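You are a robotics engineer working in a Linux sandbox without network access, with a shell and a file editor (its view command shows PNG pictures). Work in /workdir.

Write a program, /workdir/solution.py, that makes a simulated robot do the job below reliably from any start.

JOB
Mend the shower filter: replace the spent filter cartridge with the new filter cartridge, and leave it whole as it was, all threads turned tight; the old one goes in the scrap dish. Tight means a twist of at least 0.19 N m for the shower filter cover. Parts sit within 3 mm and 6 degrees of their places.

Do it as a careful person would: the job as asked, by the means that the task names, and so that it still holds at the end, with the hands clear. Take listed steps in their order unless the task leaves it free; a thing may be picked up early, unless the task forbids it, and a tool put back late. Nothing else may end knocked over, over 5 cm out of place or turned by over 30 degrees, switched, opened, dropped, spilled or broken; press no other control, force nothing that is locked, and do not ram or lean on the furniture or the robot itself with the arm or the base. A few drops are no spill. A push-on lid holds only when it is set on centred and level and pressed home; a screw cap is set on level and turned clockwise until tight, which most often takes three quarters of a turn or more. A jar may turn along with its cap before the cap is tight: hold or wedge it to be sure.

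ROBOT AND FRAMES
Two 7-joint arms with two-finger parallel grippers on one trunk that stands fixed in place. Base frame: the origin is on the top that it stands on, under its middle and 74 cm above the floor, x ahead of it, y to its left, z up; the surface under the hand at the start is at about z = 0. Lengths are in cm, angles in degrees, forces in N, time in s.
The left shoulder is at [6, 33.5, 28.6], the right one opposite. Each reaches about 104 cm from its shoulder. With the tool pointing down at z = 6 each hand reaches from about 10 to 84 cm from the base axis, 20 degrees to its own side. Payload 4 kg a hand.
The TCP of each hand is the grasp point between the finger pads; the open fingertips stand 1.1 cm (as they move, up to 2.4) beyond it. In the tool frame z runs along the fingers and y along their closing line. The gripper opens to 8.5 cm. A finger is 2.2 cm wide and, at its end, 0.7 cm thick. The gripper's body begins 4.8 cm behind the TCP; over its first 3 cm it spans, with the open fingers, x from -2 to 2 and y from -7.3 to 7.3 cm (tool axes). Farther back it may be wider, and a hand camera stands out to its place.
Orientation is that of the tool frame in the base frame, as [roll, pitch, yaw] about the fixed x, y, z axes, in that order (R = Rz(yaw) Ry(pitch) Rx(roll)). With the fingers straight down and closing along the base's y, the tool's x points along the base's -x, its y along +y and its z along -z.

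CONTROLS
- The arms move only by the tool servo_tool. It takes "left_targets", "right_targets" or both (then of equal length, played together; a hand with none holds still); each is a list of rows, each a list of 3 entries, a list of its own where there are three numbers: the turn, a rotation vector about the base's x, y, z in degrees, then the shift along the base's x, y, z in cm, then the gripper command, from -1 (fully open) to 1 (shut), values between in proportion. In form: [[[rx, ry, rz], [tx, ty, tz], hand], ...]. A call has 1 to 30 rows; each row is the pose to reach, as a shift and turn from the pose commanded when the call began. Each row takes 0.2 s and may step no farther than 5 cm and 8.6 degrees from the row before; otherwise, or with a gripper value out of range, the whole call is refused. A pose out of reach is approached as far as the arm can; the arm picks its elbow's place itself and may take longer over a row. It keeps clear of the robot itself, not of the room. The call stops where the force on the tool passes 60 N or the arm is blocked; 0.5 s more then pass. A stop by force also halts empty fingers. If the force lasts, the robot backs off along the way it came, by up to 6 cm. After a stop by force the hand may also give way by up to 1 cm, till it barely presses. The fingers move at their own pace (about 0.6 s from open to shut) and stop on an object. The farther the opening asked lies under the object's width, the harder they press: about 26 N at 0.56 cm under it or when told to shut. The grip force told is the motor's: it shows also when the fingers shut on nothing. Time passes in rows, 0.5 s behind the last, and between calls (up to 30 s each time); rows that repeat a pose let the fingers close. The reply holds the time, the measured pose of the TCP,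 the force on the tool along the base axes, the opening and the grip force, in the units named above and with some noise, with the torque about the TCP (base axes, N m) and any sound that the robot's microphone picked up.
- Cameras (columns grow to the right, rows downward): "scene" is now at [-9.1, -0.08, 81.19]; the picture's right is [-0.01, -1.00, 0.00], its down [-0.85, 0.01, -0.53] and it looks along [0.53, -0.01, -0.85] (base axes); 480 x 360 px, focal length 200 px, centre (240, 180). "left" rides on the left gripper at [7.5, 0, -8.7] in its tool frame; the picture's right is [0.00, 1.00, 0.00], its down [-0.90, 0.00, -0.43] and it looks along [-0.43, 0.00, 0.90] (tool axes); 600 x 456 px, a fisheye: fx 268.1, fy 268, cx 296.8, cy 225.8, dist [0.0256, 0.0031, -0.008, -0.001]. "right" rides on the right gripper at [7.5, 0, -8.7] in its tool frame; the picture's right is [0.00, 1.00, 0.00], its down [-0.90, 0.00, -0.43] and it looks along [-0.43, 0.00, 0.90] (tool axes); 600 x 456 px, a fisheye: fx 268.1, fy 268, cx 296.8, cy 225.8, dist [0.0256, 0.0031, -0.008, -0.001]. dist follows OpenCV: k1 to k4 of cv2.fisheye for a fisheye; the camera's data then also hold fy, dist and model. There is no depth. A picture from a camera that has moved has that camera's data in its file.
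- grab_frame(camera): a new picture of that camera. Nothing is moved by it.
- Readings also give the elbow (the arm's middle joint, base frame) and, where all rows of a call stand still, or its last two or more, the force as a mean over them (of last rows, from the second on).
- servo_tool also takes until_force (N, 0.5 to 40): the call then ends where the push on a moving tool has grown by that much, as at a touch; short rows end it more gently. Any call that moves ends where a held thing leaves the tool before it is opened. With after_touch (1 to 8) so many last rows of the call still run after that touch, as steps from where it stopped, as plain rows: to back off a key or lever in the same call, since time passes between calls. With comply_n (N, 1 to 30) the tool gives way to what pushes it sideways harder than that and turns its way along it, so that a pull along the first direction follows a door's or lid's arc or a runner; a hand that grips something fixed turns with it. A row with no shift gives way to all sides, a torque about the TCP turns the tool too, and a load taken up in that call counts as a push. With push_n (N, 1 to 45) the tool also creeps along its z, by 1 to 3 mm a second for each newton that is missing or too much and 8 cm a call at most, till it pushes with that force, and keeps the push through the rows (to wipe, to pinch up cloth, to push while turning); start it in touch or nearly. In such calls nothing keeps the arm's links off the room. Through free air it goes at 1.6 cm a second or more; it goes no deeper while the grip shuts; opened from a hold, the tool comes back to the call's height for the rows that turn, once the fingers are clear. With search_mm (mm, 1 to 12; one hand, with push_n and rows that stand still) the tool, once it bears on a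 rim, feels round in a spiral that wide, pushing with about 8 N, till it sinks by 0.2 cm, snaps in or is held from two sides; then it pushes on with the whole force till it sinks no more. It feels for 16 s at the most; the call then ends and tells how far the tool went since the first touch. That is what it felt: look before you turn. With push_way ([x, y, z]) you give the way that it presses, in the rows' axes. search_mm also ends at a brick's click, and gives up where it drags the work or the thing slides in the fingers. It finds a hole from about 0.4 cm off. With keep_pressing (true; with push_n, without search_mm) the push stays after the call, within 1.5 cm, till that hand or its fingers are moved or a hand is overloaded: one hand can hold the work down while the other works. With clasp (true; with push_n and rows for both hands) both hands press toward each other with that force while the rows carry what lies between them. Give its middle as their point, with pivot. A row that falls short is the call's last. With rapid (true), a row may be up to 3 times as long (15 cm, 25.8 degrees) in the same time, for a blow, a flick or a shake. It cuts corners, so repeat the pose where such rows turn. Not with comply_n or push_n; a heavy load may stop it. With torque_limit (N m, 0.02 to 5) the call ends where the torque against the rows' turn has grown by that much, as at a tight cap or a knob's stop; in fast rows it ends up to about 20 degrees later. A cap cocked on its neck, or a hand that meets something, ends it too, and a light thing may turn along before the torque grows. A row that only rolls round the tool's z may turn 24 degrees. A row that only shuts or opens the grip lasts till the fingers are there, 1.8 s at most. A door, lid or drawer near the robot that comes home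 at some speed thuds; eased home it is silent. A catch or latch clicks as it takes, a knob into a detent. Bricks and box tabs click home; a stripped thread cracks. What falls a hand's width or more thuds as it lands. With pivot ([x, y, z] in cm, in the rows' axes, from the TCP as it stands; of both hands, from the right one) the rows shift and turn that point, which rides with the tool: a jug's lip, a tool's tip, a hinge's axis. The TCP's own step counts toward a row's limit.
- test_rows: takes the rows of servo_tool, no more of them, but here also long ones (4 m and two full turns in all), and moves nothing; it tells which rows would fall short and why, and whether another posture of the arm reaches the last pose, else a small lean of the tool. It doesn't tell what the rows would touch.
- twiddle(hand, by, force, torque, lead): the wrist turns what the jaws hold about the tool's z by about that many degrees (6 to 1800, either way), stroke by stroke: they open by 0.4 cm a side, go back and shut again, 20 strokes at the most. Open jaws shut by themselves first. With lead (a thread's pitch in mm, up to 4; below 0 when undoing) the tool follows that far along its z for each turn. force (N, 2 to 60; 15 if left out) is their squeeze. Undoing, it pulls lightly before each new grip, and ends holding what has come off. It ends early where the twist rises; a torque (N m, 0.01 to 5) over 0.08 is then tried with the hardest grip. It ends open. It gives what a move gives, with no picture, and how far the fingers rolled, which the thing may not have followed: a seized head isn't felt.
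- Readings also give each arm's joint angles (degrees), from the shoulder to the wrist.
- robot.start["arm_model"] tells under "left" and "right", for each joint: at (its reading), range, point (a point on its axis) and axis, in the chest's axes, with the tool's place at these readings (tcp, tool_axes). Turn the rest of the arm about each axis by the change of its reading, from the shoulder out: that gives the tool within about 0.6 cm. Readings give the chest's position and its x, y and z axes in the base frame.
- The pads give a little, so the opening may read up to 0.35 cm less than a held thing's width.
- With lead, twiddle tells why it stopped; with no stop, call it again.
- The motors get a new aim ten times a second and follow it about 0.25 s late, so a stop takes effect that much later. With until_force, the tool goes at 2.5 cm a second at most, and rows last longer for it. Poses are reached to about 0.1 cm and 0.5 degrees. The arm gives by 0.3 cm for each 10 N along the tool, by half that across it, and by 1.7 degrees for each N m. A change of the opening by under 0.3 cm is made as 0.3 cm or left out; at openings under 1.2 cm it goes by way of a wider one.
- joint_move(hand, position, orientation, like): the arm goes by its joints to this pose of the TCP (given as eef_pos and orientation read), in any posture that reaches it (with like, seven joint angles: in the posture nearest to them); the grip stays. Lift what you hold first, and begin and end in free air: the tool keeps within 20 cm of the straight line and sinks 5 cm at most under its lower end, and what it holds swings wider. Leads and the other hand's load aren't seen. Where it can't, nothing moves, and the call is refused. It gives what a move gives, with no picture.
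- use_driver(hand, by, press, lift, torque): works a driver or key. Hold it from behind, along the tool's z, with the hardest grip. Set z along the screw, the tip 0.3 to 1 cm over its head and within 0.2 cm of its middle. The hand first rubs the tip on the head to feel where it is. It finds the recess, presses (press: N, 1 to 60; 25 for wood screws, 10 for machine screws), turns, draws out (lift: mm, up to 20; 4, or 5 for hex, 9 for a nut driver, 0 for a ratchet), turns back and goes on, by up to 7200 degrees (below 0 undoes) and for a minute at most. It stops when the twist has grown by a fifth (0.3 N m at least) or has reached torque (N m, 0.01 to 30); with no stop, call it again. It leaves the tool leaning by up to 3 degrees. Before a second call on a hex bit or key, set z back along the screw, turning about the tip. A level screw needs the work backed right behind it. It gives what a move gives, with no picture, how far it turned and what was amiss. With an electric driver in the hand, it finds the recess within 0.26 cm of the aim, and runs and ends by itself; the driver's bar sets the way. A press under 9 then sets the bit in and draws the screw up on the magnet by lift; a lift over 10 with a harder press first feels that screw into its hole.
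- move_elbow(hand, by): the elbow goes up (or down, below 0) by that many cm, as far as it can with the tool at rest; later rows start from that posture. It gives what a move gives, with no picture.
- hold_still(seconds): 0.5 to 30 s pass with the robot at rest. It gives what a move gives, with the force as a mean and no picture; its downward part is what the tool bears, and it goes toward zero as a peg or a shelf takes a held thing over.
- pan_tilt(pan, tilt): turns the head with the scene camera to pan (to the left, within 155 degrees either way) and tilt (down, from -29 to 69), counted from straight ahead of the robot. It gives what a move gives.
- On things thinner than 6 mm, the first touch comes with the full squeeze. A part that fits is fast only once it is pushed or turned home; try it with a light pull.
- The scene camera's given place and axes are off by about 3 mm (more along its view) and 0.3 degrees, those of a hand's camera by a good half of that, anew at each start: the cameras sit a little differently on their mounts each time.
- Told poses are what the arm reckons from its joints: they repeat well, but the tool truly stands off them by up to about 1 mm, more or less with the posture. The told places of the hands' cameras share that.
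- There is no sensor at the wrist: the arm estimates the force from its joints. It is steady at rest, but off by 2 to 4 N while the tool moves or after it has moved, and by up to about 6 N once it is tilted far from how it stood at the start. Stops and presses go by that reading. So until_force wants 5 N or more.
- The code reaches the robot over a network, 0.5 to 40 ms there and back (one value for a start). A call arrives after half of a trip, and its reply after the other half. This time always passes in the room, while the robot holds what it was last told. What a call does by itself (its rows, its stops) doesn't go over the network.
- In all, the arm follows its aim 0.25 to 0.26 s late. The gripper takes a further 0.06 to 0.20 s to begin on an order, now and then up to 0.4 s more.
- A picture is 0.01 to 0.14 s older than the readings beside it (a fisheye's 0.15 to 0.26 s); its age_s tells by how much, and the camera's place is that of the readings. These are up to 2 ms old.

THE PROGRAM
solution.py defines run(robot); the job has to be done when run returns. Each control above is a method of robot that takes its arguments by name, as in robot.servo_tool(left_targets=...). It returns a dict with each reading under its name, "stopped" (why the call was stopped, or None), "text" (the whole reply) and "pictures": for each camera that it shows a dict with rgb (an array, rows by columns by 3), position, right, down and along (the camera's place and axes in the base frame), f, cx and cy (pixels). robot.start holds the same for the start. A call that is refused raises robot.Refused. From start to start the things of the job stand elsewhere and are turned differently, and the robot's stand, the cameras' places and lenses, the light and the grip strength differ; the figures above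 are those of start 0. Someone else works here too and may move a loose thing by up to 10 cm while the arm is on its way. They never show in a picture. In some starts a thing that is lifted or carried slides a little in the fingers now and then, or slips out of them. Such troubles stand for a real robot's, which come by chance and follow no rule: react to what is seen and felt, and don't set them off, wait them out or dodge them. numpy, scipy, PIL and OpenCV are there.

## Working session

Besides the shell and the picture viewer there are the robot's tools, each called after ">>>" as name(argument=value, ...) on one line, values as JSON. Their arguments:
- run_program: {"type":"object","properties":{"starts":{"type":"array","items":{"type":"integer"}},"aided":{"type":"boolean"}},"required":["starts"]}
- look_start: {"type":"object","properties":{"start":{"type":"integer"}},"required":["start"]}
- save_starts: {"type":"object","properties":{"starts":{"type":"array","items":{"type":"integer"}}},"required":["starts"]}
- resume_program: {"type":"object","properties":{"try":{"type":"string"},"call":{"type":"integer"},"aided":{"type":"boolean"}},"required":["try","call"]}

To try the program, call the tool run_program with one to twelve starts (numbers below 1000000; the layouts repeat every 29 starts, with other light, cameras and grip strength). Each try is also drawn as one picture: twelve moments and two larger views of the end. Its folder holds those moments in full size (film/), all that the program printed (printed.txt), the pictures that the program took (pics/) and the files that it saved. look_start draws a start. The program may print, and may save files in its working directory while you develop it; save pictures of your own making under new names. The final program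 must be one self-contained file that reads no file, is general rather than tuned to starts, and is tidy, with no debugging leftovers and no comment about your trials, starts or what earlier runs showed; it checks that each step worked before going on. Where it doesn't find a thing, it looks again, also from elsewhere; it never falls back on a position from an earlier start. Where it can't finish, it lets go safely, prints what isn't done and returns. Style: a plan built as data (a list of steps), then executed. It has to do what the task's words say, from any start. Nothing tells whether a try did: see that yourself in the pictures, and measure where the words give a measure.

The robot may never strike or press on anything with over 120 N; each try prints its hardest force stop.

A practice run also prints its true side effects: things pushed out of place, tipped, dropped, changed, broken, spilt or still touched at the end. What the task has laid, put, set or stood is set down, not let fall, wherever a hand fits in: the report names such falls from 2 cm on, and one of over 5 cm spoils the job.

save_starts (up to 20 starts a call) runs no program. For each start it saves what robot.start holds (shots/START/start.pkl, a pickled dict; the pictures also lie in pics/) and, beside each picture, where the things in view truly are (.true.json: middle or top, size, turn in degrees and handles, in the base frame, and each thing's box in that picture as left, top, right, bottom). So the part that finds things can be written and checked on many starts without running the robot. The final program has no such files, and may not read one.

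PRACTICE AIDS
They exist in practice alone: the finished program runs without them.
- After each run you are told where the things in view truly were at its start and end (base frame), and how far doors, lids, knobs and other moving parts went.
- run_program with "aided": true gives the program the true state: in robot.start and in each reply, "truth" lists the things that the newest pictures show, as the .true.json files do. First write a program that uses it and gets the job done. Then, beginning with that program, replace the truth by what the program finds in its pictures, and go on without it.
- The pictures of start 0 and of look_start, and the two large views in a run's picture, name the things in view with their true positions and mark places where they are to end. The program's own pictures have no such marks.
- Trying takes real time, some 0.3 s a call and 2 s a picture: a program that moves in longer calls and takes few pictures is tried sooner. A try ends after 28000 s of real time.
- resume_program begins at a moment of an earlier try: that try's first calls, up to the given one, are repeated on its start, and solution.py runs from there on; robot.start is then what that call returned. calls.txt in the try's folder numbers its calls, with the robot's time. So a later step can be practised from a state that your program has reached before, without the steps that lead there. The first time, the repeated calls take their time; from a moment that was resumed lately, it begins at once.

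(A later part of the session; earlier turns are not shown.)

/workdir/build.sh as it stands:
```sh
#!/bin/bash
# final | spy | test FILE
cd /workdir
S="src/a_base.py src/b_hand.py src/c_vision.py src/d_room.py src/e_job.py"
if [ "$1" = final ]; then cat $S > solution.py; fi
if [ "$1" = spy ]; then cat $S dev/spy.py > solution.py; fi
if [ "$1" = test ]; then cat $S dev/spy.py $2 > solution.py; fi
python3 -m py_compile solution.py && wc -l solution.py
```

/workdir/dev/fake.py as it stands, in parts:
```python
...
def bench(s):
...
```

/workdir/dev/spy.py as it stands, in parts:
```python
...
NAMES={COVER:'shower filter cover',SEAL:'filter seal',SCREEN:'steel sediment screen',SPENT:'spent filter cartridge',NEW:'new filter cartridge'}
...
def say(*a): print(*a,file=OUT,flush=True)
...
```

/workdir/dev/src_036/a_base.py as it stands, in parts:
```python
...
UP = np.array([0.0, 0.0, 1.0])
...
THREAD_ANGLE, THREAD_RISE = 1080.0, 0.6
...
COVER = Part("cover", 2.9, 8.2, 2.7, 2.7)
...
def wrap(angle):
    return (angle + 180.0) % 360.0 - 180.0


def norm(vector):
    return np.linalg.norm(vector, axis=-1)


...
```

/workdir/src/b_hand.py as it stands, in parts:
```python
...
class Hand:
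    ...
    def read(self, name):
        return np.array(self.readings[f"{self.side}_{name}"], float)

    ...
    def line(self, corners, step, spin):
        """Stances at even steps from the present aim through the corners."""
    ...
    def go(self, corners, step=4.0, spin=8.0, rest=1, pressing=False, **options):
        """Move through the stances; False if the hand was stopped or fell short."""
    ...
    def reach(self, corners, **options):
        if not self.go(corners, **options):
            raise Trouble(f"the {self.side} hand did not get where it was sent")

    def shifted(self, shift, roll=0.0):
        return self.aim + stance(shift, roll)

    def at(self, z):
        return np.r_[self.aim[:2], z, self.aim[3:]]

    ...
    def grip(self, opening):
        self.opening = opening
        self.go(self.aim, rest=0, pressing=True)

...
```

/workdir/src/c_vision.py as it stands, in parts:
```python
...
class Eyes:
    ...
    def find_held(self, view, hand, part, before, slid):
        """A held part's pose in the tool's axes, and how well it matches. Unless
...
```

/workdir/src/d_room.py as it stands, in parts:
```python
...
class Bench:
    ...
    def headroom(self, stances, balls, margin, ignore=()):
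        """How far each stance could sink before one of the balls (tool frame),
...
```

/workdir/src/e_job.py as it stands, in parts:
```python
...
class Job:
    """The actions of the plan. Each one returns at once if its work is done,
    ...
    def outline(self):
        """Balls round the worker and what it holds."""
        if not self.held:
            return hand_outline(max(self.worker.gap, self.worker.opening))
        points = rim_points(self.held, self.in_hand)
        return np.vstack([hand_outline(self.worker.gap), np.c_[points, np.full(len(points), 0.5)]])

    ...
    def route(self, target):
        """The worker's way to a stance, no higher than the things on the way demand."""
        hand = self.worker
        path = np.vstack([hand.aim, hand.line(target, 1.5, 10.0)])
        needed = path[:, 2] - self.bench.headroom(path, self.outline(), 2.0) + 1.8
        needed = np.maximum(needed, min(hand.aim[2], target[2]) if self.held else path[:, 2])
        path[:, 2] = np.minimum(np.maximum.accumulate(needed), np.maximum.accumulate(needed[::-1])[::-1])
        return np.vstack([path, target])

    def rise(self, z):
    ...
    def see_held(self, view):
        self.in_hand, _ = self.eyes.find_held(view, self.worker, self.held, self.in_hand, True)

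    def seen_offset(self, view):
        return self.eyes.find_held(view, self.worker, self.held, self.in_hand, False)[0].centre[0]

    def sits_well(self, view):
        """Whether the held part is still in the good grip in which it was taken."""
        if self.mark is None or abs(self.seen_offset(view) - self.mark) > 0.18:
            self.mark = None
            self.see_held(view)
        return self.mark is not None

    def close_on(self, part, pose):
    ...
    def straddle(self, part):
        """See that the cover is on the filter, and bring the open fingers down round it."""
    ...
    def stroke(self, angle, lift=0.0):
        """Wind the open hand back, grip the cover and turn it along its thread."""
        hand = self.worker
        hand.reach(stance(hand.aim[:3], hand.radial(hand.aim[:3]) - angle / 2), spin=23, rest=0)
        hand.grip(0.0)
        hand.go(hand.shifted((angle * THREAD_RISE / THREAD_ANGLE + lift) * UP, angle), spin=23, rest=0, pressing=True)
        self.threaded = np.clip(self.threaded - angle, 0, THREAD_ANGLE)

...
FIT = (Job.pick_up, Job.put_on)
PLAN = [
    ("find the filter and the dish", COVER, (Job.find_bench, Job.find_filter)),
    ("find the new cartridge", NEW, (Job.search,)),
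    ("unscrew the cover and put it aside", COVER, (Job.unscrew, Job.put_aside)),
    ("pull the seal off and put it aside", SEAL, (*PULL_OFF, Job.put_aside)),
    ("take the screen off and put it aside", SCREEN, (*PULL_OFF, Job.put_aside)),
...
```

```bash
cd /workdir && python3 - <<'E'
p='src/e_job.py'; s=open(p).read()
old='''        if self.mark is None or abs(self.seen_offset(view) - self.mark) > 0.18:
            self.mark = None
            self.see_held(view)
        return self.mark is not None
'''
new='''        seen, _ = self.eyes.find_held(view, self.worker, self.held, self.in_hand, True)
        sunk = seen.centre[2] - self.in_hand.centre[2]
        if self.mark is None or sunk > 0.75 or abs(self.seen_offset(view) - self.mark) > 0.18:
            self.mark, self.in_hand = None, seen
        return self.mark is not None
'''
assert old in s; s=s.replace(old,new)
old='''        """The worker's way to a stance, no higher than the things on the way demand."""
        hand = self.worker
        path = np.vstack([hand.aim, hand.line(target, 1.5, 10.0)])
        needed = path[:, 2] - self.bench.headroom(path, self.outline(), 2.0) + 1.8
'''
new='''        """The worker's way to a stance, no higher than the things on the way
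        demand. Over the post, a held part gets room to slide in the fingers."""
        hand = self.worker
        path = np.vstack([hand.aim, hand.line(target, 1.5, 10.0)])
        needed = path[:, 2] - self.bench.headroom(path, self.outline(), 2.0) + 1.8
        if self.held:
            needed += 0.2 * self.held.height * (norm(path[:, :2] - self.bench.post[:2]) < 4.6)
'''
assert old in s; s=s.replace(old,new)
open(p,'w').write(s)
E
./build.sh spy
```

```text
1663 solution.py
```

>>> run_program(starts=[1012,1017,1018,70,73,80,86,6,13,14,16,22], aided=true)

```text
start 1012: the program ran to its end; ended at 596 s after 401 calls; force stops 0; side effects: none; picture: runs/044_start1012/film.png
truly, at the start (base frame, cm): new filter cartridge middle [48.6, 1.7, 2.9], turned -55.0 degrees; shower filter cover middle [32.5, -9.8, 6.8], turned 45.0 degrees; scrap top [61.7, 20.3, 1.3], turned 45.0 degrees; shower filter leaflet middle [27.0, 23.6, 13.3], turned 56.0 degrees; shower filter base middle [32.5, -9.8, 4.8], turned 45.0 degrees; shower filter work board middle [43.5, 4.6, 0.9], turned 45.0 degrees; scrap dish middle [61.7, 20.3, 2.2], turned 45.0 degrees
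truly, at the end (base frame, cm): shower filter cover middle [32.2, -9.6, 6.8], turned -104.0 degrees; spent filter cartridge middle [61.6, 19.9, 3.3], turned 50.0 degrees; scrap top [61.6, 20.3, 1.3], turned 45.0 degrees; scrap dish middle [61.6, 20.3, 2.2], turned 45.0 degrees; shower filter work board middle [43.3, 4.7, 0.9], turned 45.0 degrees; shower filter leaflet middle [27.0, 23.6, 13.3], turned 56.0 degrees
put the screen back: the sediment screen is not as it was seen before
screw the cover on tight: the cover did not come tight on its seat
The filter has its new cartridge and is tight; the spent one is in the dish.

start 1017: the program ran to its end; ended at 490 s after 321 calls; force stops 0; side effects: none; picture: runs/044_start1017/film.png
truly, at the start (base frame, cm): new filter cartridge middle [42.5, -2.0, 2.4], turned -175.0 degrees; shower filter cover middle [25.4, -9.8, 6.8], turned 45.0 degrees; scrap top [54.7, 20.3, 1.3], turned 45.0 degrees; shower filter leaflet middle [24.8, 25.8, 13.3], turned 52.0 degrees; scrap dish middle [54.7, 20.3, 2.2], turned 45.0 degrees; shower filter work board middle [36.4, 4.6, 0.9], turned 45.0 degrees; shower filter base middle [25.4, -9.8, 4.8], turned 45.0 degrees
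truly, at the end (base frame, cm): shower filter cover middle [25.5, -9.7, 6.8], turned 100.0 degrees; spent filter cartridge middle [54.9, 20.0, 3.3], turned 36.0 degrees; scrap top [54.8, 20.4, 1.3], turned 45.0 degrees; scrap dish middle [54.8, 20.4, 2.2], turned 45.0 degrees; shower filter leaflet middle [24.8, 25.8, 13.3], turned 52.0 degrees; shower filter work board middle [36.5, 4.7, 0.9], turned 45.0 degrees
The filter has its new cartridge and is tight; the spent one is in the dish.

start 1018: the program ran to its end; ended at 472 s after 319 calls; force stops 0; side effects: none; picture: runs/044_start1018/film.png
truly, at the start (base frame, cm): new filter cartridge middle [47.2, -1.2, 2.9], turned 36.0 degrees; shower filter cover middle [32.5, -9.8, 6.8], turned 45.0 degrees; scrap top [61.7, 20.3, 1.3], turned 45.0 degrees; shower filter work board middle [43.5, 4.6, 0.9], turned 45.0 degrees; shower filter leaflet middle [27.3, 24.9, 13.3], turned 55.0 degrees; scrap dish middle [61.7, 20.3, 2.2], turned 45.0 degrees; shower filter base middle [32.5, -9.8, 4.8], turned 45.0 degrees
truly, at the end (base frame, cm): shower filter cover middle [32.3, -9.7, 6.8], turned 77.0 degrees; spent filter cartridge middle [61.7, 19.9, 3.3], turned 57.0 degrees; scrap top [61.7, 20.4, 1.3], turned 45.0 degrees; scrap dish middle [61.7, 20.4, 2.2], turned 45.0 degrees; shower filter work board middle [43.4, 4.7, 0.9], turned 45.0 degrees; shower filter leaflet middle [27.3, 24.9, 13.3], turned 55.0 degrees
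The filter has its new cartridge and is tight; the spent one is in the dish.

start 70: the program ran to its end; ended at 490 s after 330 calls; force stops 0; side effects: none; picture: runs/044_start70/film.png
truly, at the start (base frame, cm): new filter cartridge middle [42.9, 0.7, 2.9], turned 15.0 degrees; shower filter cover middle [55.8, -13.5, 6.8], turned 135.0 degrees; scrap top [25.7, 15.8, 1.3], turned 135.0 degrees; shower filter leaflet middle [28.4, -26.4, 13.3], turned 143.0 degrees; shower filter base middle [55.8, -13.5, 4.8], turned 135.0 degrees; shower filter work board middle [41.4, -2.5, 0.9], turned 135.0 degrees; scrap dish middle [25.7, 15.8, 2.2], turned 135.0 degrees
truly, at the end (base frame, cm): new filter cartridge middle [56.0, -13.6, 4.7], turned 12.0 degrees; shower filter cover middle [55.9, -13.5, 6.8], turned -165.0 degrees; spent filter cartridge middle [26.1, 16.1, 3.3], turned -140.0 degrees; scrap top [25.8, 15.7, 1.3], turned 135.0 degrees; scrap dish middle [25.8, 15.7, 2.2], turned 135.0 degrees; shower filter work board middle [41.5, -2.5, 0.9], turned 135.0 degrees
The filter has its new cartridge and is tight; the spent one is in the dish.

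start 73: the program ran to its end; ended at 578 s after 379 calls; force stops 0; side effects: none; picture: runs/044_start73/film.png
truly, at the start (base frame, cm): new filter cartridge middle [24.2, 16.4, 2.9], turned 68.0 degrees; shower filter cover middle [25.1, 24.0, 6.8], turned -90.0 degrees; scrap top [25.7, -18.0, 1.3], turned -90.0 degrees; shower filter leaflet middle [53.5, 9.7, 13.3], turned -105.0 degrees; shower filter work board middle [27.5, 6.0, 0.9], turned -90.0 degrees; shower filter base middle [25.1, 24.0, 4.8], turned -90.0 degrees; scrap dish middle [25.7, -18.0, 2.2], turned -90.0 degrees
truly, at the end (base frame, cm): new filter cartridge middle [25.0, 23.9, 4.7], turned 67.0 degrees; shower filter cover middle [25.0, 23.9, 6.8], turned -102.0 degrees; spent filter cartridge middle [25.2, -18.3, 3.3], turned -65.0 degrees; scrap top [25.6, -18.1, 1.3], turned -90.0 degrees; scrap dish middle [25.6, -18.1, 2.2], turned -90.0 degrees
unscrew the cover and put it aside: the cover slipped out of the fingers
screw the cover on tight: the cover slipped out of the fingers
The filter has its new cartridge and is tight; the spent one is in the dish.

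start 80: the program ran to its end; ended at 497 s after 336 calls; force stops 0; side effects: none; picture: runs/044_start80/film.png
truly, at the start (base frame, cm): new filter cartridge middle [36.9, -18.9, 2.9], turned 124.0 degrees; shower filter cover middle [26.0, -14.9, 6.8], turned 0.0 degrees; scrap top [68.0, -14.3, 1.3], turned 0.0 degrees; shower filter leaflet middle [37.7, 9.0, 13.3], turned -4.0 degrees; shower filter work board middle [44.0, -12.5, 0.9], turned 0.0 degrees; shower filter base middle [26.0, -14.9, 4.8], turned 0.0 degrees; scrap dish middle [68.0, -14.3, 2.2], turned 0.0 degrees
truly, at the end (base frame, cm): shower filter cover middle [25.9, -14.8, 6.8], turned 60.0 degrees; spent filter cartridge middle [67.4, -14.6, 3.3], turned 1.0 degrees; scrap top [67.9, -14.3, 1.3], turned 0.0 degrees; scrap dish middle [67.9, -14.3, 2.2], turned 0.0 degrees; shower filter work board middle [43.9, -12.5, 0.9], turned 0.0 degrees; shower filter leaflet middle [37.7, 9.0, 13.3], turned -4.0 degrees; shower filter base middle [25.9, -14.8, 4.8], turned -1.0 degrees
put the screen back: the sediment screen slid in the fingers
The filter has its new cartridge and is tight; the spent one is in the dish.

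start 86: the program ran to its end; ended at 491 s after 323 calls; force stops 0; side effects: none; picture: runs/044_start86/film.png
truly, at the start (base frame, cm): new filter cartridge middle [57.6, -12.9, 2.9], turned 111.0 degrees; shower filter cover middle [26.0, -14.9, 6.8], turned 0.0 degrees; scrap top [68.0, -14.3, 1.3], turned 0.0 degrees; shower filter leaflet middle [49.9, 7.8, 13.3], turned 5.0 degrees; shower filter work board middle [44.0, -12.5, 0.9], turned 0.0 degrees; scrap dish middle [68.0, -14.3, 2.2], turned 0.0 degrees; shower filter base middle [26.0, -14.9, 4.8], turned 0.0 degrees
truly, at the end (base frame, cm): shower filter cover middle [25.9, -15.0, 6.8], turned 58.0 degrees; spent filter cartridge middle [67.8, -14.7, 3.3], turned -148.0 degrees; scrap top [67.9, -14.4, 1.3], turned 0.0 degrees; scrap dish middle [67.9, -14.4, 2.2], turned 0.0 degrees; shower filter leaflet middle [49.9, 7.8, 13.3], turned 5.0 degrees; shower filter work board middle [43.9, -12.6, 0.9], turned 0.0 degrees
The filter has its new cartridge and is tight; the spent one is in the dish.

start 6: the program ran to its end; ended at 527 s after 352 calls; force stops 0; side effects: none; picture: runs/044_start6/film.png
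truly, at the start (base frame, cm): new filter cartridge middle [21.1, 0.8, 2.9], turned -18.0 degrees; shower filter cover middle [20.1, 19.0, 6.8], turned -90.0 degrees; scrap top [20.7, -23.0, 1.3], turned -90.0 degrees; shower filter leaflet middle [48.2, -5.9, 13.3], turned -90.0 degrees; shower filter work board middle [22.5, 1.0, 0.9], turned -90.0 degrees; shower filter base middle [20.1, 19.0, 4.8], turned -90.0 degrees; scrap dish middle [20.7, -23.0, 2.2], turned -90.0 degrees
truly, at the end (base frame, cm): new filter cartridge middle [20.0, 19.1, 4.7], turned -15.0 degrees; shower filter cover middle [20.0, 19.1, 6.8], turned 123.0 degrees; spent filter cartridge middle [20.8, -23.3, 3.3], turned 170.0 degrees; scrap top [20.6, -22.9, 1.3], turned -90.0 degrees; scrap dish middle [20.6, -22.9, 2.2], turned -90.0 degrees; shower filter work board middle [22.4, 1.1, 0.9], turned -90.0 degrees; shower filter leaflet middle [48.2, -5.9, 13.3], turned -90.0 degrees; shower filter base middle [20.0, 19.1, 4.8], turned -91.0 degrees
unscrew the cover and put it aside: the cover slipped out of the fingers
The filter has its new cartridge and is tight; the spent one is in the dish.

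start 13: the program ran to its end; ended at 539 s after 346 calls; force stops 0; side effects: none; picture: runs/044_start13/film.png
truly, at the start (base frame, cm): new filter cartridge middle [33.2, 0.5, 2.9], turned -127.0 degrees; shower filter cover middle [25.4, -9.8, 6.8], turned 45.0 degrees; scrap top [54.7, 20.3, 1.3], turned 45.0 degrees; shower filter leaflet middle [28.9, 25.8, 13.3], turned 48.0 degrees; scrap dish middle [54.7, 20.3, 2.2], turned 45.0 degrees; shower filter work board middle [36.4, 4.6, 0.9], turned 45.0 degrees; shower filter base middle [25.4, -9.8, 4.8], turned 45.0 degrees
truly, at the end (base frame, cm): shower filter cover middle [25.2, -9.8, 6.8], turned 102.0 degrees; spent filter cartridge middle [54.0, 20.3, 3.3], turned 45.0 degrees; scrap top [54.5, 20.3, 1.3], turned 45.0 degrees; scrap dish middle [54.5, 20.3, 2.2], turned 45.0 degrees; shower filter leaflet middle [28.9, 25.8, 13.3], turned 48.0 degrees; shower filter work board middle [36.2, 4.6, 0.9], turned 45.0 degrees
put the screen back: the sediment screen slid in the fingers
The filter has its new cartridge and is tight; the spent one is in the dish.

start 14: the program ran to its end; ended at 485 s after 328 calls; force stops 0; side effects: none; picture: runs/044_start14/film.png
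truly, at the start (base frame, cm): new filter cartridge middle [39.7, -7.8, 2.9], turned 154.0 degrees; shower filter cover middle [31.0, -9.9, 6.8], turned 0.0 degrees; scrap top [73.0, -9.3, 1.3], turned 0.0 degrees; shower filter leaflet middle [60.8, 12.7, 13.3], turned 3.0 degrees; shower filter work board middle [49.0, -7.5, 0.9], turned 0.0 degrees; scrap dish middle [73.0, -9.3, 2.2], turned 0.0 degrees; shower filter base middle [31.0, -9.9, 4.8], turned 0.0 degrees
truly, at the end (base frame, cm): shower filter cover middle [31.0, -9.8, 6.8], turned 41.0 degrees; spent filter cartridge middle [72.6, -9.9, 3.3], turned -84.0 degrees; scrap top [73.0, -9.3, 1.3], turned 0.0 degrees; shower filter leaflet middle [60.8, 12.7, 13.3], turned 3.0 degrees; scrap dish middle [73.0, -9.3, 2.2], turned 0.0 degrees; shower filter work board middle [49.0, -7.4, 0.9], turned 0.0 degrees
put the seal back: the fingers did not close on the seal
The filter has its new cartridge and is tight; the spent one is in the dish.

start 16: the program ran to its end; ended at 544 s after 364 calls; force stops 0; side effects: none; picture: runs/044_start16/film.png
truly, at the start (base frame, cm): new filter cartridge middle [18.4, 11.9, 2.4], turned -33.0 degrees; shower filter cover middle [25.1, 24.0, 6.8], turned -90.0 degrees; scrap top [25.7, -18.0, 1.3], turned -90.0 degrees; shower filter leaflet middle [50.7, 7.7, 13.3], turned -88.0 degrees; shower filter work board middle [27.5, 6.0, 0.9], turned -90.0 degrees; shower filter base middle [25.1, 24.0, 4.8], turned -90.0 degrees; scrap dish middle [25.7, -18.0, 2.2], turned -90.0 degrees
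truly, at the end (base frame, cm): new filter cartridge middle [25.0, 24.1, 4.7], turned -33.0 degrees; shower filter cover middle [25.0, 24.0, 6.8], turned -50.0 degrees; spent filter cartridge middle [25.3, -17.5, 3.3], turned -64.0 degrees; scrap top [25.6, -18.0, 1.3], turned -90.0 degrees; scrap dish middle [25.6, -18.0, 2.2], turned -90.0 degrees; shower filter work board middle [27.4, 6.0, 0.9], turned -90.0 degrees; shower filter leaflet middle [50.7, 7.7, 13.3], turned -88.0 degrees; shower filter base middle [25.0, 24.0, 4.8], turned -91.0 degrees
put the seal back: the seal slid in the fingers
The filter has its new cartridge and is tight; the spent one is in the dish.

start 22: the program ran to its end; ended at 535 s after 362 calls; force stops 0; side effects: none; picture: runs/044_start22/film.png
truly, at the start (base frame, cm): new filter cartridge middle [36.9, -18.9, 2.9], turned 124.0 degrees; shower filter cover middle [26.0, -14.9, 6.8], turned 0.0 degrees; scrap top [68.0, -14.3, 1.3], turned 0.0 degrees; shower filter leaflet middle [37.7, 9.0, 13.3], turned -4.0 degrees; shower filter work board middle [44.0, -12.5, 0.9], turned 0.0 degrees; scrap dish middle [68.0, -14.3, 2.2], turned 0.0 degrees; shower filter base middle [26.0, -14.9, 4.8], turned 0.0 degrees
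truly, at the end (base frame, cm): shower filter cover middle [25.8, -14.9, 6.8], turned 62.0 degrees; spent filter cartridge middle [67.5, -15.0, 3.3], turned -129.0 degrees; scrap top [67.8, -14.3, 1.3], turned 0.0 degrees; scrap dish middle [67.8, -14.3, 2.2], turned 0.0 degrees; shower filter work board middle [43.8, -12.5, 0.9], turned 0.0 degrees; shower filter leaflet middle [37.7, 9.0, 13.3], turned -4.0 degrees
fit the new cartridge: the new cartridge slipped out of the fingers
put the seal back: the seal slipped out of the fingers
The filter has its new cartridge and is tight; the spent one is in the dish.
```

```bash
cd /workdir && grep -v "find_dish\|refresh" runs/044_start1012/trace.txt | sed -n '/== screw the cover/,$p' | cut -c1-210; for d in runs/044_*; do echo $d $(grep "stroke<tighten" $d/trace.txt | sed 's/.*tighten//; s/grip.*//' | tr '\n' ' ') $(grep "feel_down<tighten" $d/trace.txt | sed 's/.*tighten//'); done
```

```text
== screw the cover on tight 403.5
   405.4 #49 find_loose<sight cover n1 [36.14  2.54  5.  ] tilt 0 dir 0 s 0.76 err [-0.06  0.04  0.  ] tilt 0
   409.2 #50 find_loose<sight cover n2 [36.12  2.56  5.  ] tilt 0 dir 0 s 0.68 err [-0.08  0.06  0.  ] tilt 0
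   417.5 #50 close_on<grasp cover gap 5.71 force 23 at [ 36.12   2.56   5.54 -29.89   0.     0.  ]
   417.5 #51 find_held<seen_offset cover x [0.   0.   0.56] pitch 0 s 0.58 was [ 0.02 -0.    0.56] true (array([0.11, 0.02, 0.56]), 0)
   419.1 #52 find_held<sits_well cover free [0.06 0.   0.46] pitch 0 s 0.61 was [ 0.02 -0.    0.56] true (array([ 0.1 , -0.  ,  0.56]), 0)
   419.1 #52 find_held<seen_offset cover x [0.03 0.   0.56] pitch 0 s 0.59 was [ 0.02 -0.    0.56] true (array([ 0.1 , -0.  ,  0.56]), 0)
   421.7 #53 find_held<sits_well cover free [0.05 0.   0.5 ] pitch -0 s 0.61 was [ 0.02 -0.    0.56] true (array([0.15, 0.02, 0.56]), 0)
   421.7 #53 find_held<seen_offset cover x [0.   0.   0.56] pitch 0 s 0.59 was [ 0.02 -0.    0.56] true (array([0.15, 0.02, 0.56]), 0)
   421.7 #53 find_post<see_post seal [32.28 -9.83] 0.92 err [-0.02 -0.03 -4.8 ] tilt 0
   423.6 #54 find_held<sits_well cover free [0.03 0.   0.5 ] pitch -0 s 0.62 was [ 0.02 -0.    0.56] true (array([ 0.16, -0.04,  0.54]), 0)
   423.6 #54 find_held<seen_offset cover x [-0.01 -0.    0.56] pitch 0 s 0.60 was [ 0.02 -0.    0.56] true (array([ 0.16, -0.04,  0.54]), 0)
   429.3 #54 feel_down<put_on True over 0.09
   433.6 #55 find_post<<genexpr> cover [32.2  -9.69] 0.61 err [-0.1   0.11 -4.8 ] tilt 0
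   444.7 #55 stroke<tighten -285 T 0.11 grip 24 gap 5.68
   453.4 #55 feel_down<tighten True over 0.43
   455.4 #55 travel<straddle J [ 24.  54. -68.  87.  51.  75.  95.]
   455.4 #56 find_post<<genexpr> cover [32.25 -9.81] 0.61 err [-0.05 -0.01 -4.8 ] tilt 0
   466.9 #56 stroke<unscrew 285 T -0.11 grip 24 gap 5.68
   473.4 #56 stroke<unscrew -90 T 0.12 grip 24 gap 5.75
   483.6 #56 stroke<unscrew 285 T -0.05 grip 24 gap 5.81
   484.3 #56 close_on<unscrew cover gap 5.81 force 24 at [32.25 -9.82  8.37 83.66  0.    0.  ]
   486.2 #57 find_held<see_held cover free [0.01 0.   0.43] pitch 1 s 0.60 was [-0.03 -0.    0.56] true (array([-0.  , -0.04,  0.59]), 1)
   486.2 #57 base_shows<unscrew True 0.46 0.12
!! 486.2 screw the cover on tight: the cover did not come tight on its seat
   486.2 #57 free_spot<pick_up [40.08 -1.2 ] 75
   489.2 #57 travel<set_down J [ 81.  52.  62.  98. -51.  64. -77.]
   491.9 #57 feel_down<set_down True over 0.14
   494.4 #58 find_loose<sight cover n1 [39.92 -1.25  5.  ] tilt 0 dir 0 s 0.70 err [-0.08  0.05  0.  ] tilt 0
   496.2 #59 find_loose<sight cover n1 [39.97 -1.27  5.  ] tilt 0 dir 0 s 0.72 err [-0.03  0.03  0.  ] tilt 0
   499.6 #59 travel<grasp J [ 82.  47.  66.  95. -46.  69. -81.]
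   499.6 #60 find_loose<sight cover n2 [39.94 -1.29  5.  ] tilt 0 dir 0 s 0.70 err [-0.06  0.01  0.  ] tilt 0
   507.8 #60 close_on<grasp cover gap 5.81 force 24 at [39.94 -1.29  5.54 75.11  0.    0.  ]
   507.8 #61 find_held<seen_offset cover x [-0.04 -0.    0.55] pitch 0 s 0.51 was [-0.01  0.    0.55] true (array([-0.03, -0.  ,  0.55]), 0)
   509.4 #62 find_held<sits_well cover free [0.   0.   0.51] pitch -0 s 0.50 was [-0.01  0.    0.55] true (array([-0.01, -0.01,  0.55]), 0)
   509.4 #62 find_held<seen_offset cover x [-0.01 -0.    0.55] pitch 0 s 0.50 was [-0.01  0.    0.55] true (array([-0.01, -0.01,  0.55]), 0)
   512.4 #62 travel<aim_at_post J [  95.   51.   65.   82.  -47.   76. -102.]
   512.4 #63 find_held<sits_well cover free [0.04 0.   0.42] pitch 0 s 0.55 was [-0.01  0.    0.55] true (array([-0.02,  0.06,  0.57]), 0)
   512.4 #63 find_held<seen_offset cover x [-0.05 -0.    0.55] pitch 0 s 0.53 was [-0.01  0.    0.55] true (array([-0.02,  0.06,  0.57]), 0)
   512.4 #63 find_post<see_post seal [32.2  -9.76] 0.89 err [-0.1   0.04 -4.8 ] tilt 0
   514.2 #64 find_held<sits_well cover free [-0.   -0.    0.48] pitch -0 s 0.51 was [-0.01  0.    0.55] true (array([-0.02,  0.01,  0.57]), 0)
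   514.2 #64 find_held<seen_offset cover x [-0.05 -0.    0.55] pitch 0 s 0.51 was [-0.01  0.    0.55] true (array([-0.02,  0.01,  0.57]), 0)
   520.9 #64 feel_down<put_on True over 0.01
   525.3 #64 travel<straddle J [ 93.  46.  62.  91. -43.  70. -77.]
   525.3 #65 find_post<<genexpr> cover [32.14 -9.75] 0.66 err [-0.06  0.05 -4.8 ] tilt 0
   535.2 #65 stroke<tighten -285 T 0.06 grip 23 gap 5.81
   547.0 #65 stroke<tighten -285 T -0.16 grip 24 gap 5.75
   558.4 #65 stroke<tighten -285 T 0.20 grip 24 gap 5.71
   570.0 #65 stroke<tighten -285 T 0.19 grip 24 gap 5.75
   577.2 #65 stroke<tighten -90 T 0.50 grip 24 gap 5.81
   583.5 #65 stroke<tighten -90 T 0.28 grip 23 gap 5.81
   589.6 #65 feel_down<tighten True over 0.02
== see that the spent cartridge is in the dish 590.4
   593.7 #66 find_loose<sight spent cartridge n1 [61.56 19.92  3.3 ] tilt 0 dir 0 s 0.80 err [-0.04  0.02  0.  ] tilt 0
!! 593.7 The filter has its new cartridge and is tight; the spent one is in the dish.
== take the hands away 593.7
runs/044_start1012 -285 T 0.11 -285 T 0.06 -285 T -0.16 -285 T 0.20 -285 T 0.19 -90 T 0.50 -90 T 0.28 True over 0.43 True over 0.02
runs/044_start1017 -285 T 0.08 -285 T 0.15 -285 T -0.01 -285 T 0.90 True over 0.00
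runs/044_start1018 -285 T -0.01 -285 T -0.09 -285 T -0.13 -285 T 0.36 True over 0.00
runs/044_start13 -285 T 0.35 -285 T 0.08 -285 T 0.17 -285 T 0.47 True over 0.02
runs/044_start14 -285 T -0.03 -285 T -0.04 -285 T 0.02 -285 T 0.96 True over 0.02
runs/044_start16 -285 T 0.13 -285 T -0.02 -285 T 0.25 -285 T 0.81 True over 0.01
runs/044_start22 -285 T 0.06 -285 T 0.03 -285 T -0.06 -285 T 0.26 True over -0.01
runs/044_start6 -285 T -0.12 -285 T 0.02 -285 T 0.04 -285 T -0.05 -90 T 0.25 True over -0.02
runs/044_start70 -285 T 0.10 -285 T 0.10 -285 T 0.17 -285 T 0.31 True over 0.00
runs/044_start73 -285 T -0.01 -285 T -0.02 -285 T -0.03 -285 T 0.65 True over 0.03
runs/044_start80 -285 T 0.01 -285 T 0.04 -285 T 0.12 -285 T 0.49 True over 0.03
runs/044_start86 -285 T 0.12 -285 T -0.08 -285 T -0.01 -285 T 0.89 True over 0.01
```

```bash
cd /workdir && cat > dev/t_tight.py <<'E'

# ---- twist measurements
def cover_truth(s):
    for t in s.worker.readings.get('truth',[]):
        if t['name']==NAMES[COVER]: return t['yaw'],t['centre'][2]
    return np.nan,np.nan
def nest_yaw(s):
    return [t['yaw'] for t in s.worker.readings.get('truth',[]) if t['name'] in('shower filter base','shower filter work board')]
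def measure(s,part):
    hand=s.worker
    s.straddle(part)
    hand.reach(hand.shifted(THREAD_RISE*UP),rest=0)
    for angle in [s.STROKE]*3+[150.]+[60.]*6:
        y0,_=cover_truth(s)
        s.stroke(-angle)
        a=hand.read('ft_torque')[2]; f=hand.read('ft_force'); g=hand.read('gripper_force')
        hand.go(hand.aim,rest=3,pressing=True); b=hand.read('ft_torque')[2]
        hand.grip(7.0); c=hand.read('ft_torque')[2]
        hand.go(hand.aim,rest=3,pressing=True); d=hand.read('ft_torque')[2]
        y1,z=cover_truth(s)
        say('TW %3.0f missed %4.0f z %.1f single %5.2f %5.2f diff %5.2f mean %5.2f %5.2f diff %5.2f grip %.0f F %s'%(angle,wrap(y1-y0+angle),z,a,c,a-c,b,d,b-d,g,f),nest_yaw(s))
    hand.grip(8.5); hand.reach(hand.at(16.0),rest=0)
PLAN[1:]=[("unscrew",COVER,(Job.unscrew,Job.put_aside)),("screw",COVER,(*FIT,measure))]*2
E
./build.sh test dev/t_tight.py
```

```text
1686 solution.py
```

>>> run_program(starts=[1012,22,6,70,1003], aided=true)

```text
start 1012: the program ran to its end; ended at 431 s after 252 calls; force stops 0; side effects: none; picture: runs/045_start1012/film.png
truly, at the start (base frame, cm): new filter cartridge middle [48.6, 1.7, 2.9], turned -55.0 degrees; shower filter cover middle [32.5, -9.8, 6.8], turned 45.0 degrees; scrap top [61.7, 20.3, 1.3], turned 45.0 degrees; shower filter leaflet middle [27.0, 23.6, 13.3], turned 56.0 degrees; shower filter base middle [32.5, -9.8, 4.8], turned 45.0 degrees; shower filter work board middle [43.5, 4.6, 0.9], turned 45.0 degrees; scrap dish middle [61.7, 20.3, 2.2], turned 45.0 degrees
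truly, at the end (base frame, cm): new filter cartridge middle [48.5, 1.8, 2.9], turned -56.0 degrees; shower filter cover middle [32.2, -9.6, 6.8], turned 145.0 degrees; scrap top [61.7, 20.4, 1.3], turned 45.0 degrees; shower filter base middle [32.2, -9.6, 4.8], turned 43.0 degrees; shower filter work board middle [43.3, 4.8, 0.9], turned 45.0 degrees; shower filter leaflet middle [27.0, 23.6, 13.3], turned 56.0 degrees
The filter has its new cartridge and is tight; the spent one is in the dish.

start 22: the program ran to its end; ended at 435 s after 255 calls; force stops 0; side effects: none; picture: runs/045_start22/film.png
truly, at the start (base frame, cm): new filter cartridge middle [36.9, -18.9, 2.9], turned 124.0 degrees; shower filter cover middle [26.0, -14.9, 6.8], turned 0.0 degrees; scrap top [68.0, -14.3, 1.3], turned 0.0 degrees; shower filter leaflet middle [37.7, 9.0, 13.3], turned -4.0 degrees; shower filter work board middle [44.0, -12.5, 0.9], turned 0.0 degrees; scrap dish middle [68.0, -14.3, 2.2], turned 0.0 degrees; shower filter base middle [26.0, -14.9, 4.8], turned 0.0 degrees
truly, at the end (base frame, cm): new filter cartridge middle [36.7, -18.8, 2.9], turned 123.0 degrees; shower filter cover middle [25.9, -14.8, 6.8], turned 89.0 degrees; scrap top [67.9, -14.3, 1.3], turned 0.0 degrees; shower filter base middle [25.9, -14.8, 4.8], turned -1.0 degrees; shower filter work board middle [43.9, -12.4, 0.9], turned 0.0 degrees; shower filter leaflet middle [37.7, 9.0, 13.3], turned -4.0 degrees
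The filter has its new cartridge and is tight; the spent one is in the dish.

start 6: the program ran to its end; ended at 421 s after 250 calls; force stops 0; side effects: none; picture: runs/045_start6/film.png
truly, at the start (base frame, cm): new filter cartridge middle [21.1, 0.8, 2.9], turned -18.0 degrees; shower filter cover middle [20.1, 19.0, 6.8], turned -90.0 degrees; scrap top [20.7, -23.0, 1.3], turned -90.0 degrees; shower filter leaflet middle [48.2, -5.9, 13.3], turned -90.0 degrees; shower filter work board middle [22.5, 1.0, 0.9], turned -90.0 degrees; shower filter base middle [20.1, 19.0, 4.8], turned -90.0 degrees; scrap dish middle [20.7, -23.0, 2.2], turned -90.0 degrees
truly, at the end (base frame, cm): new filter cartridge middle [20.9, 0.9, 2.9], turned -19.0 degrees; shower filter cover middle [19.9, 19.2, 6.8], turned -23.0 degrees; scrap top [20.5, -22.8, 1.3], turned -90.0 degrees; shower filter base middle [19.9, 19.2, 4.8], turned -91.0 degrees; shower filter work board middle [22.3, 1.2, 0.9], turned -90.0 degrees; shower filter leaflet middle [48.2, -5.9, 13.3], turned -90.0 degrees
The filter has its new cartridge and is tight; the spent one is in the dish.

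start 70: the program ran to its end; ended at 423 s after 252 calls; force stops 0; side effects: none; picture: runs/045_start70/film.png
truly, at the start (base frame, cm): new filter cartridge middle [42.9, 0.7, 2.9], turned 15.0 degrees; shower filter cover middle [55.8, -13.5, 6.8], turned 135.0 degrees; scrap top [25.7, 15.8, 1.3], turned 135.0 degrees; shower filter leaflet middle [28.4, -26.4, 13.3], turned 143.0 degrees; shower filter base middle [55.8, -13.5, 4.8], turned 135.0 degrees; shower filter work board middle [41.4, -2.5, 0.9], turned 135.0 degrees; scrap dish middle [25.7, 15.8, 2.2], turned 135.0 degrees
truly, at the end (base frame, cm): new filter cartridge middle [42.9, 0.6, 2.9], turned 14.0 degrees; shower filter cover middle [55.8, -13.6, 6.8], turned -104.0 degrees; scrap top [25.8, 15.7, 1.3], turned 135.0 degrees; shower filter base middle [55.8, -13.6, 4.8], turned 134.0 degrees; shower filter work board middle [41.4, -2.5, 0.9], turned 135.0 degrees; shower filter leaflet middle [28.4, -26.4, 13.3], turned 143.0 degrees
The filter has its new cartridge and is tight; the spent one is in the dish.

start 1003: the program ran to its end; ended at 443 s after 261 calls; force stops 0; side effects: none; picture: runs/045_start1003/film.png
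truly, at the start (base frame, cm): new filter cartridge middle [48.1, 2.4, 2.9], turned -102.0 degrees; shower filter cover middle [44.9, -24.0, 6.8], turned 90.0 degrees; scrap top [44.3, 18.0, 1.3], turned 90.0 degrees; shower filter base middle [44.9, -24.0, 4.8], turned 90.0 degrees; shower filter work board middle [42.5, -6.0, 0.9], turned 90.0 degrees; scrap dish middle [44.3, 18.0, 2.2], turned 90.0 degrees; shower filter leaflet middle [17.4, -1.9, 13.3], turned 91.0 degrees
truly, at the end (base frame, cm): new filter cartridge middle [47.9, 2.6, 2.9], turned -103.0 degrees; shower filter cover middle [44.4, -23.8, 6.8], turned 129.0 degrees; scrap top [44.2, 18.2, 1.3], turned 89.0 degrees; shower filter base middle [44.4, -23.8, 4.8], turned 88.0 degrees; shower filter work board middle [42.2, -5.8, 0.9], turned 89.0 degrees; shower filter leaflet middle [17.4, -1.9, 13.3], turned 91.0 degrees
The filter has its new cartridge and is tight; the spent one is in the dish.
```

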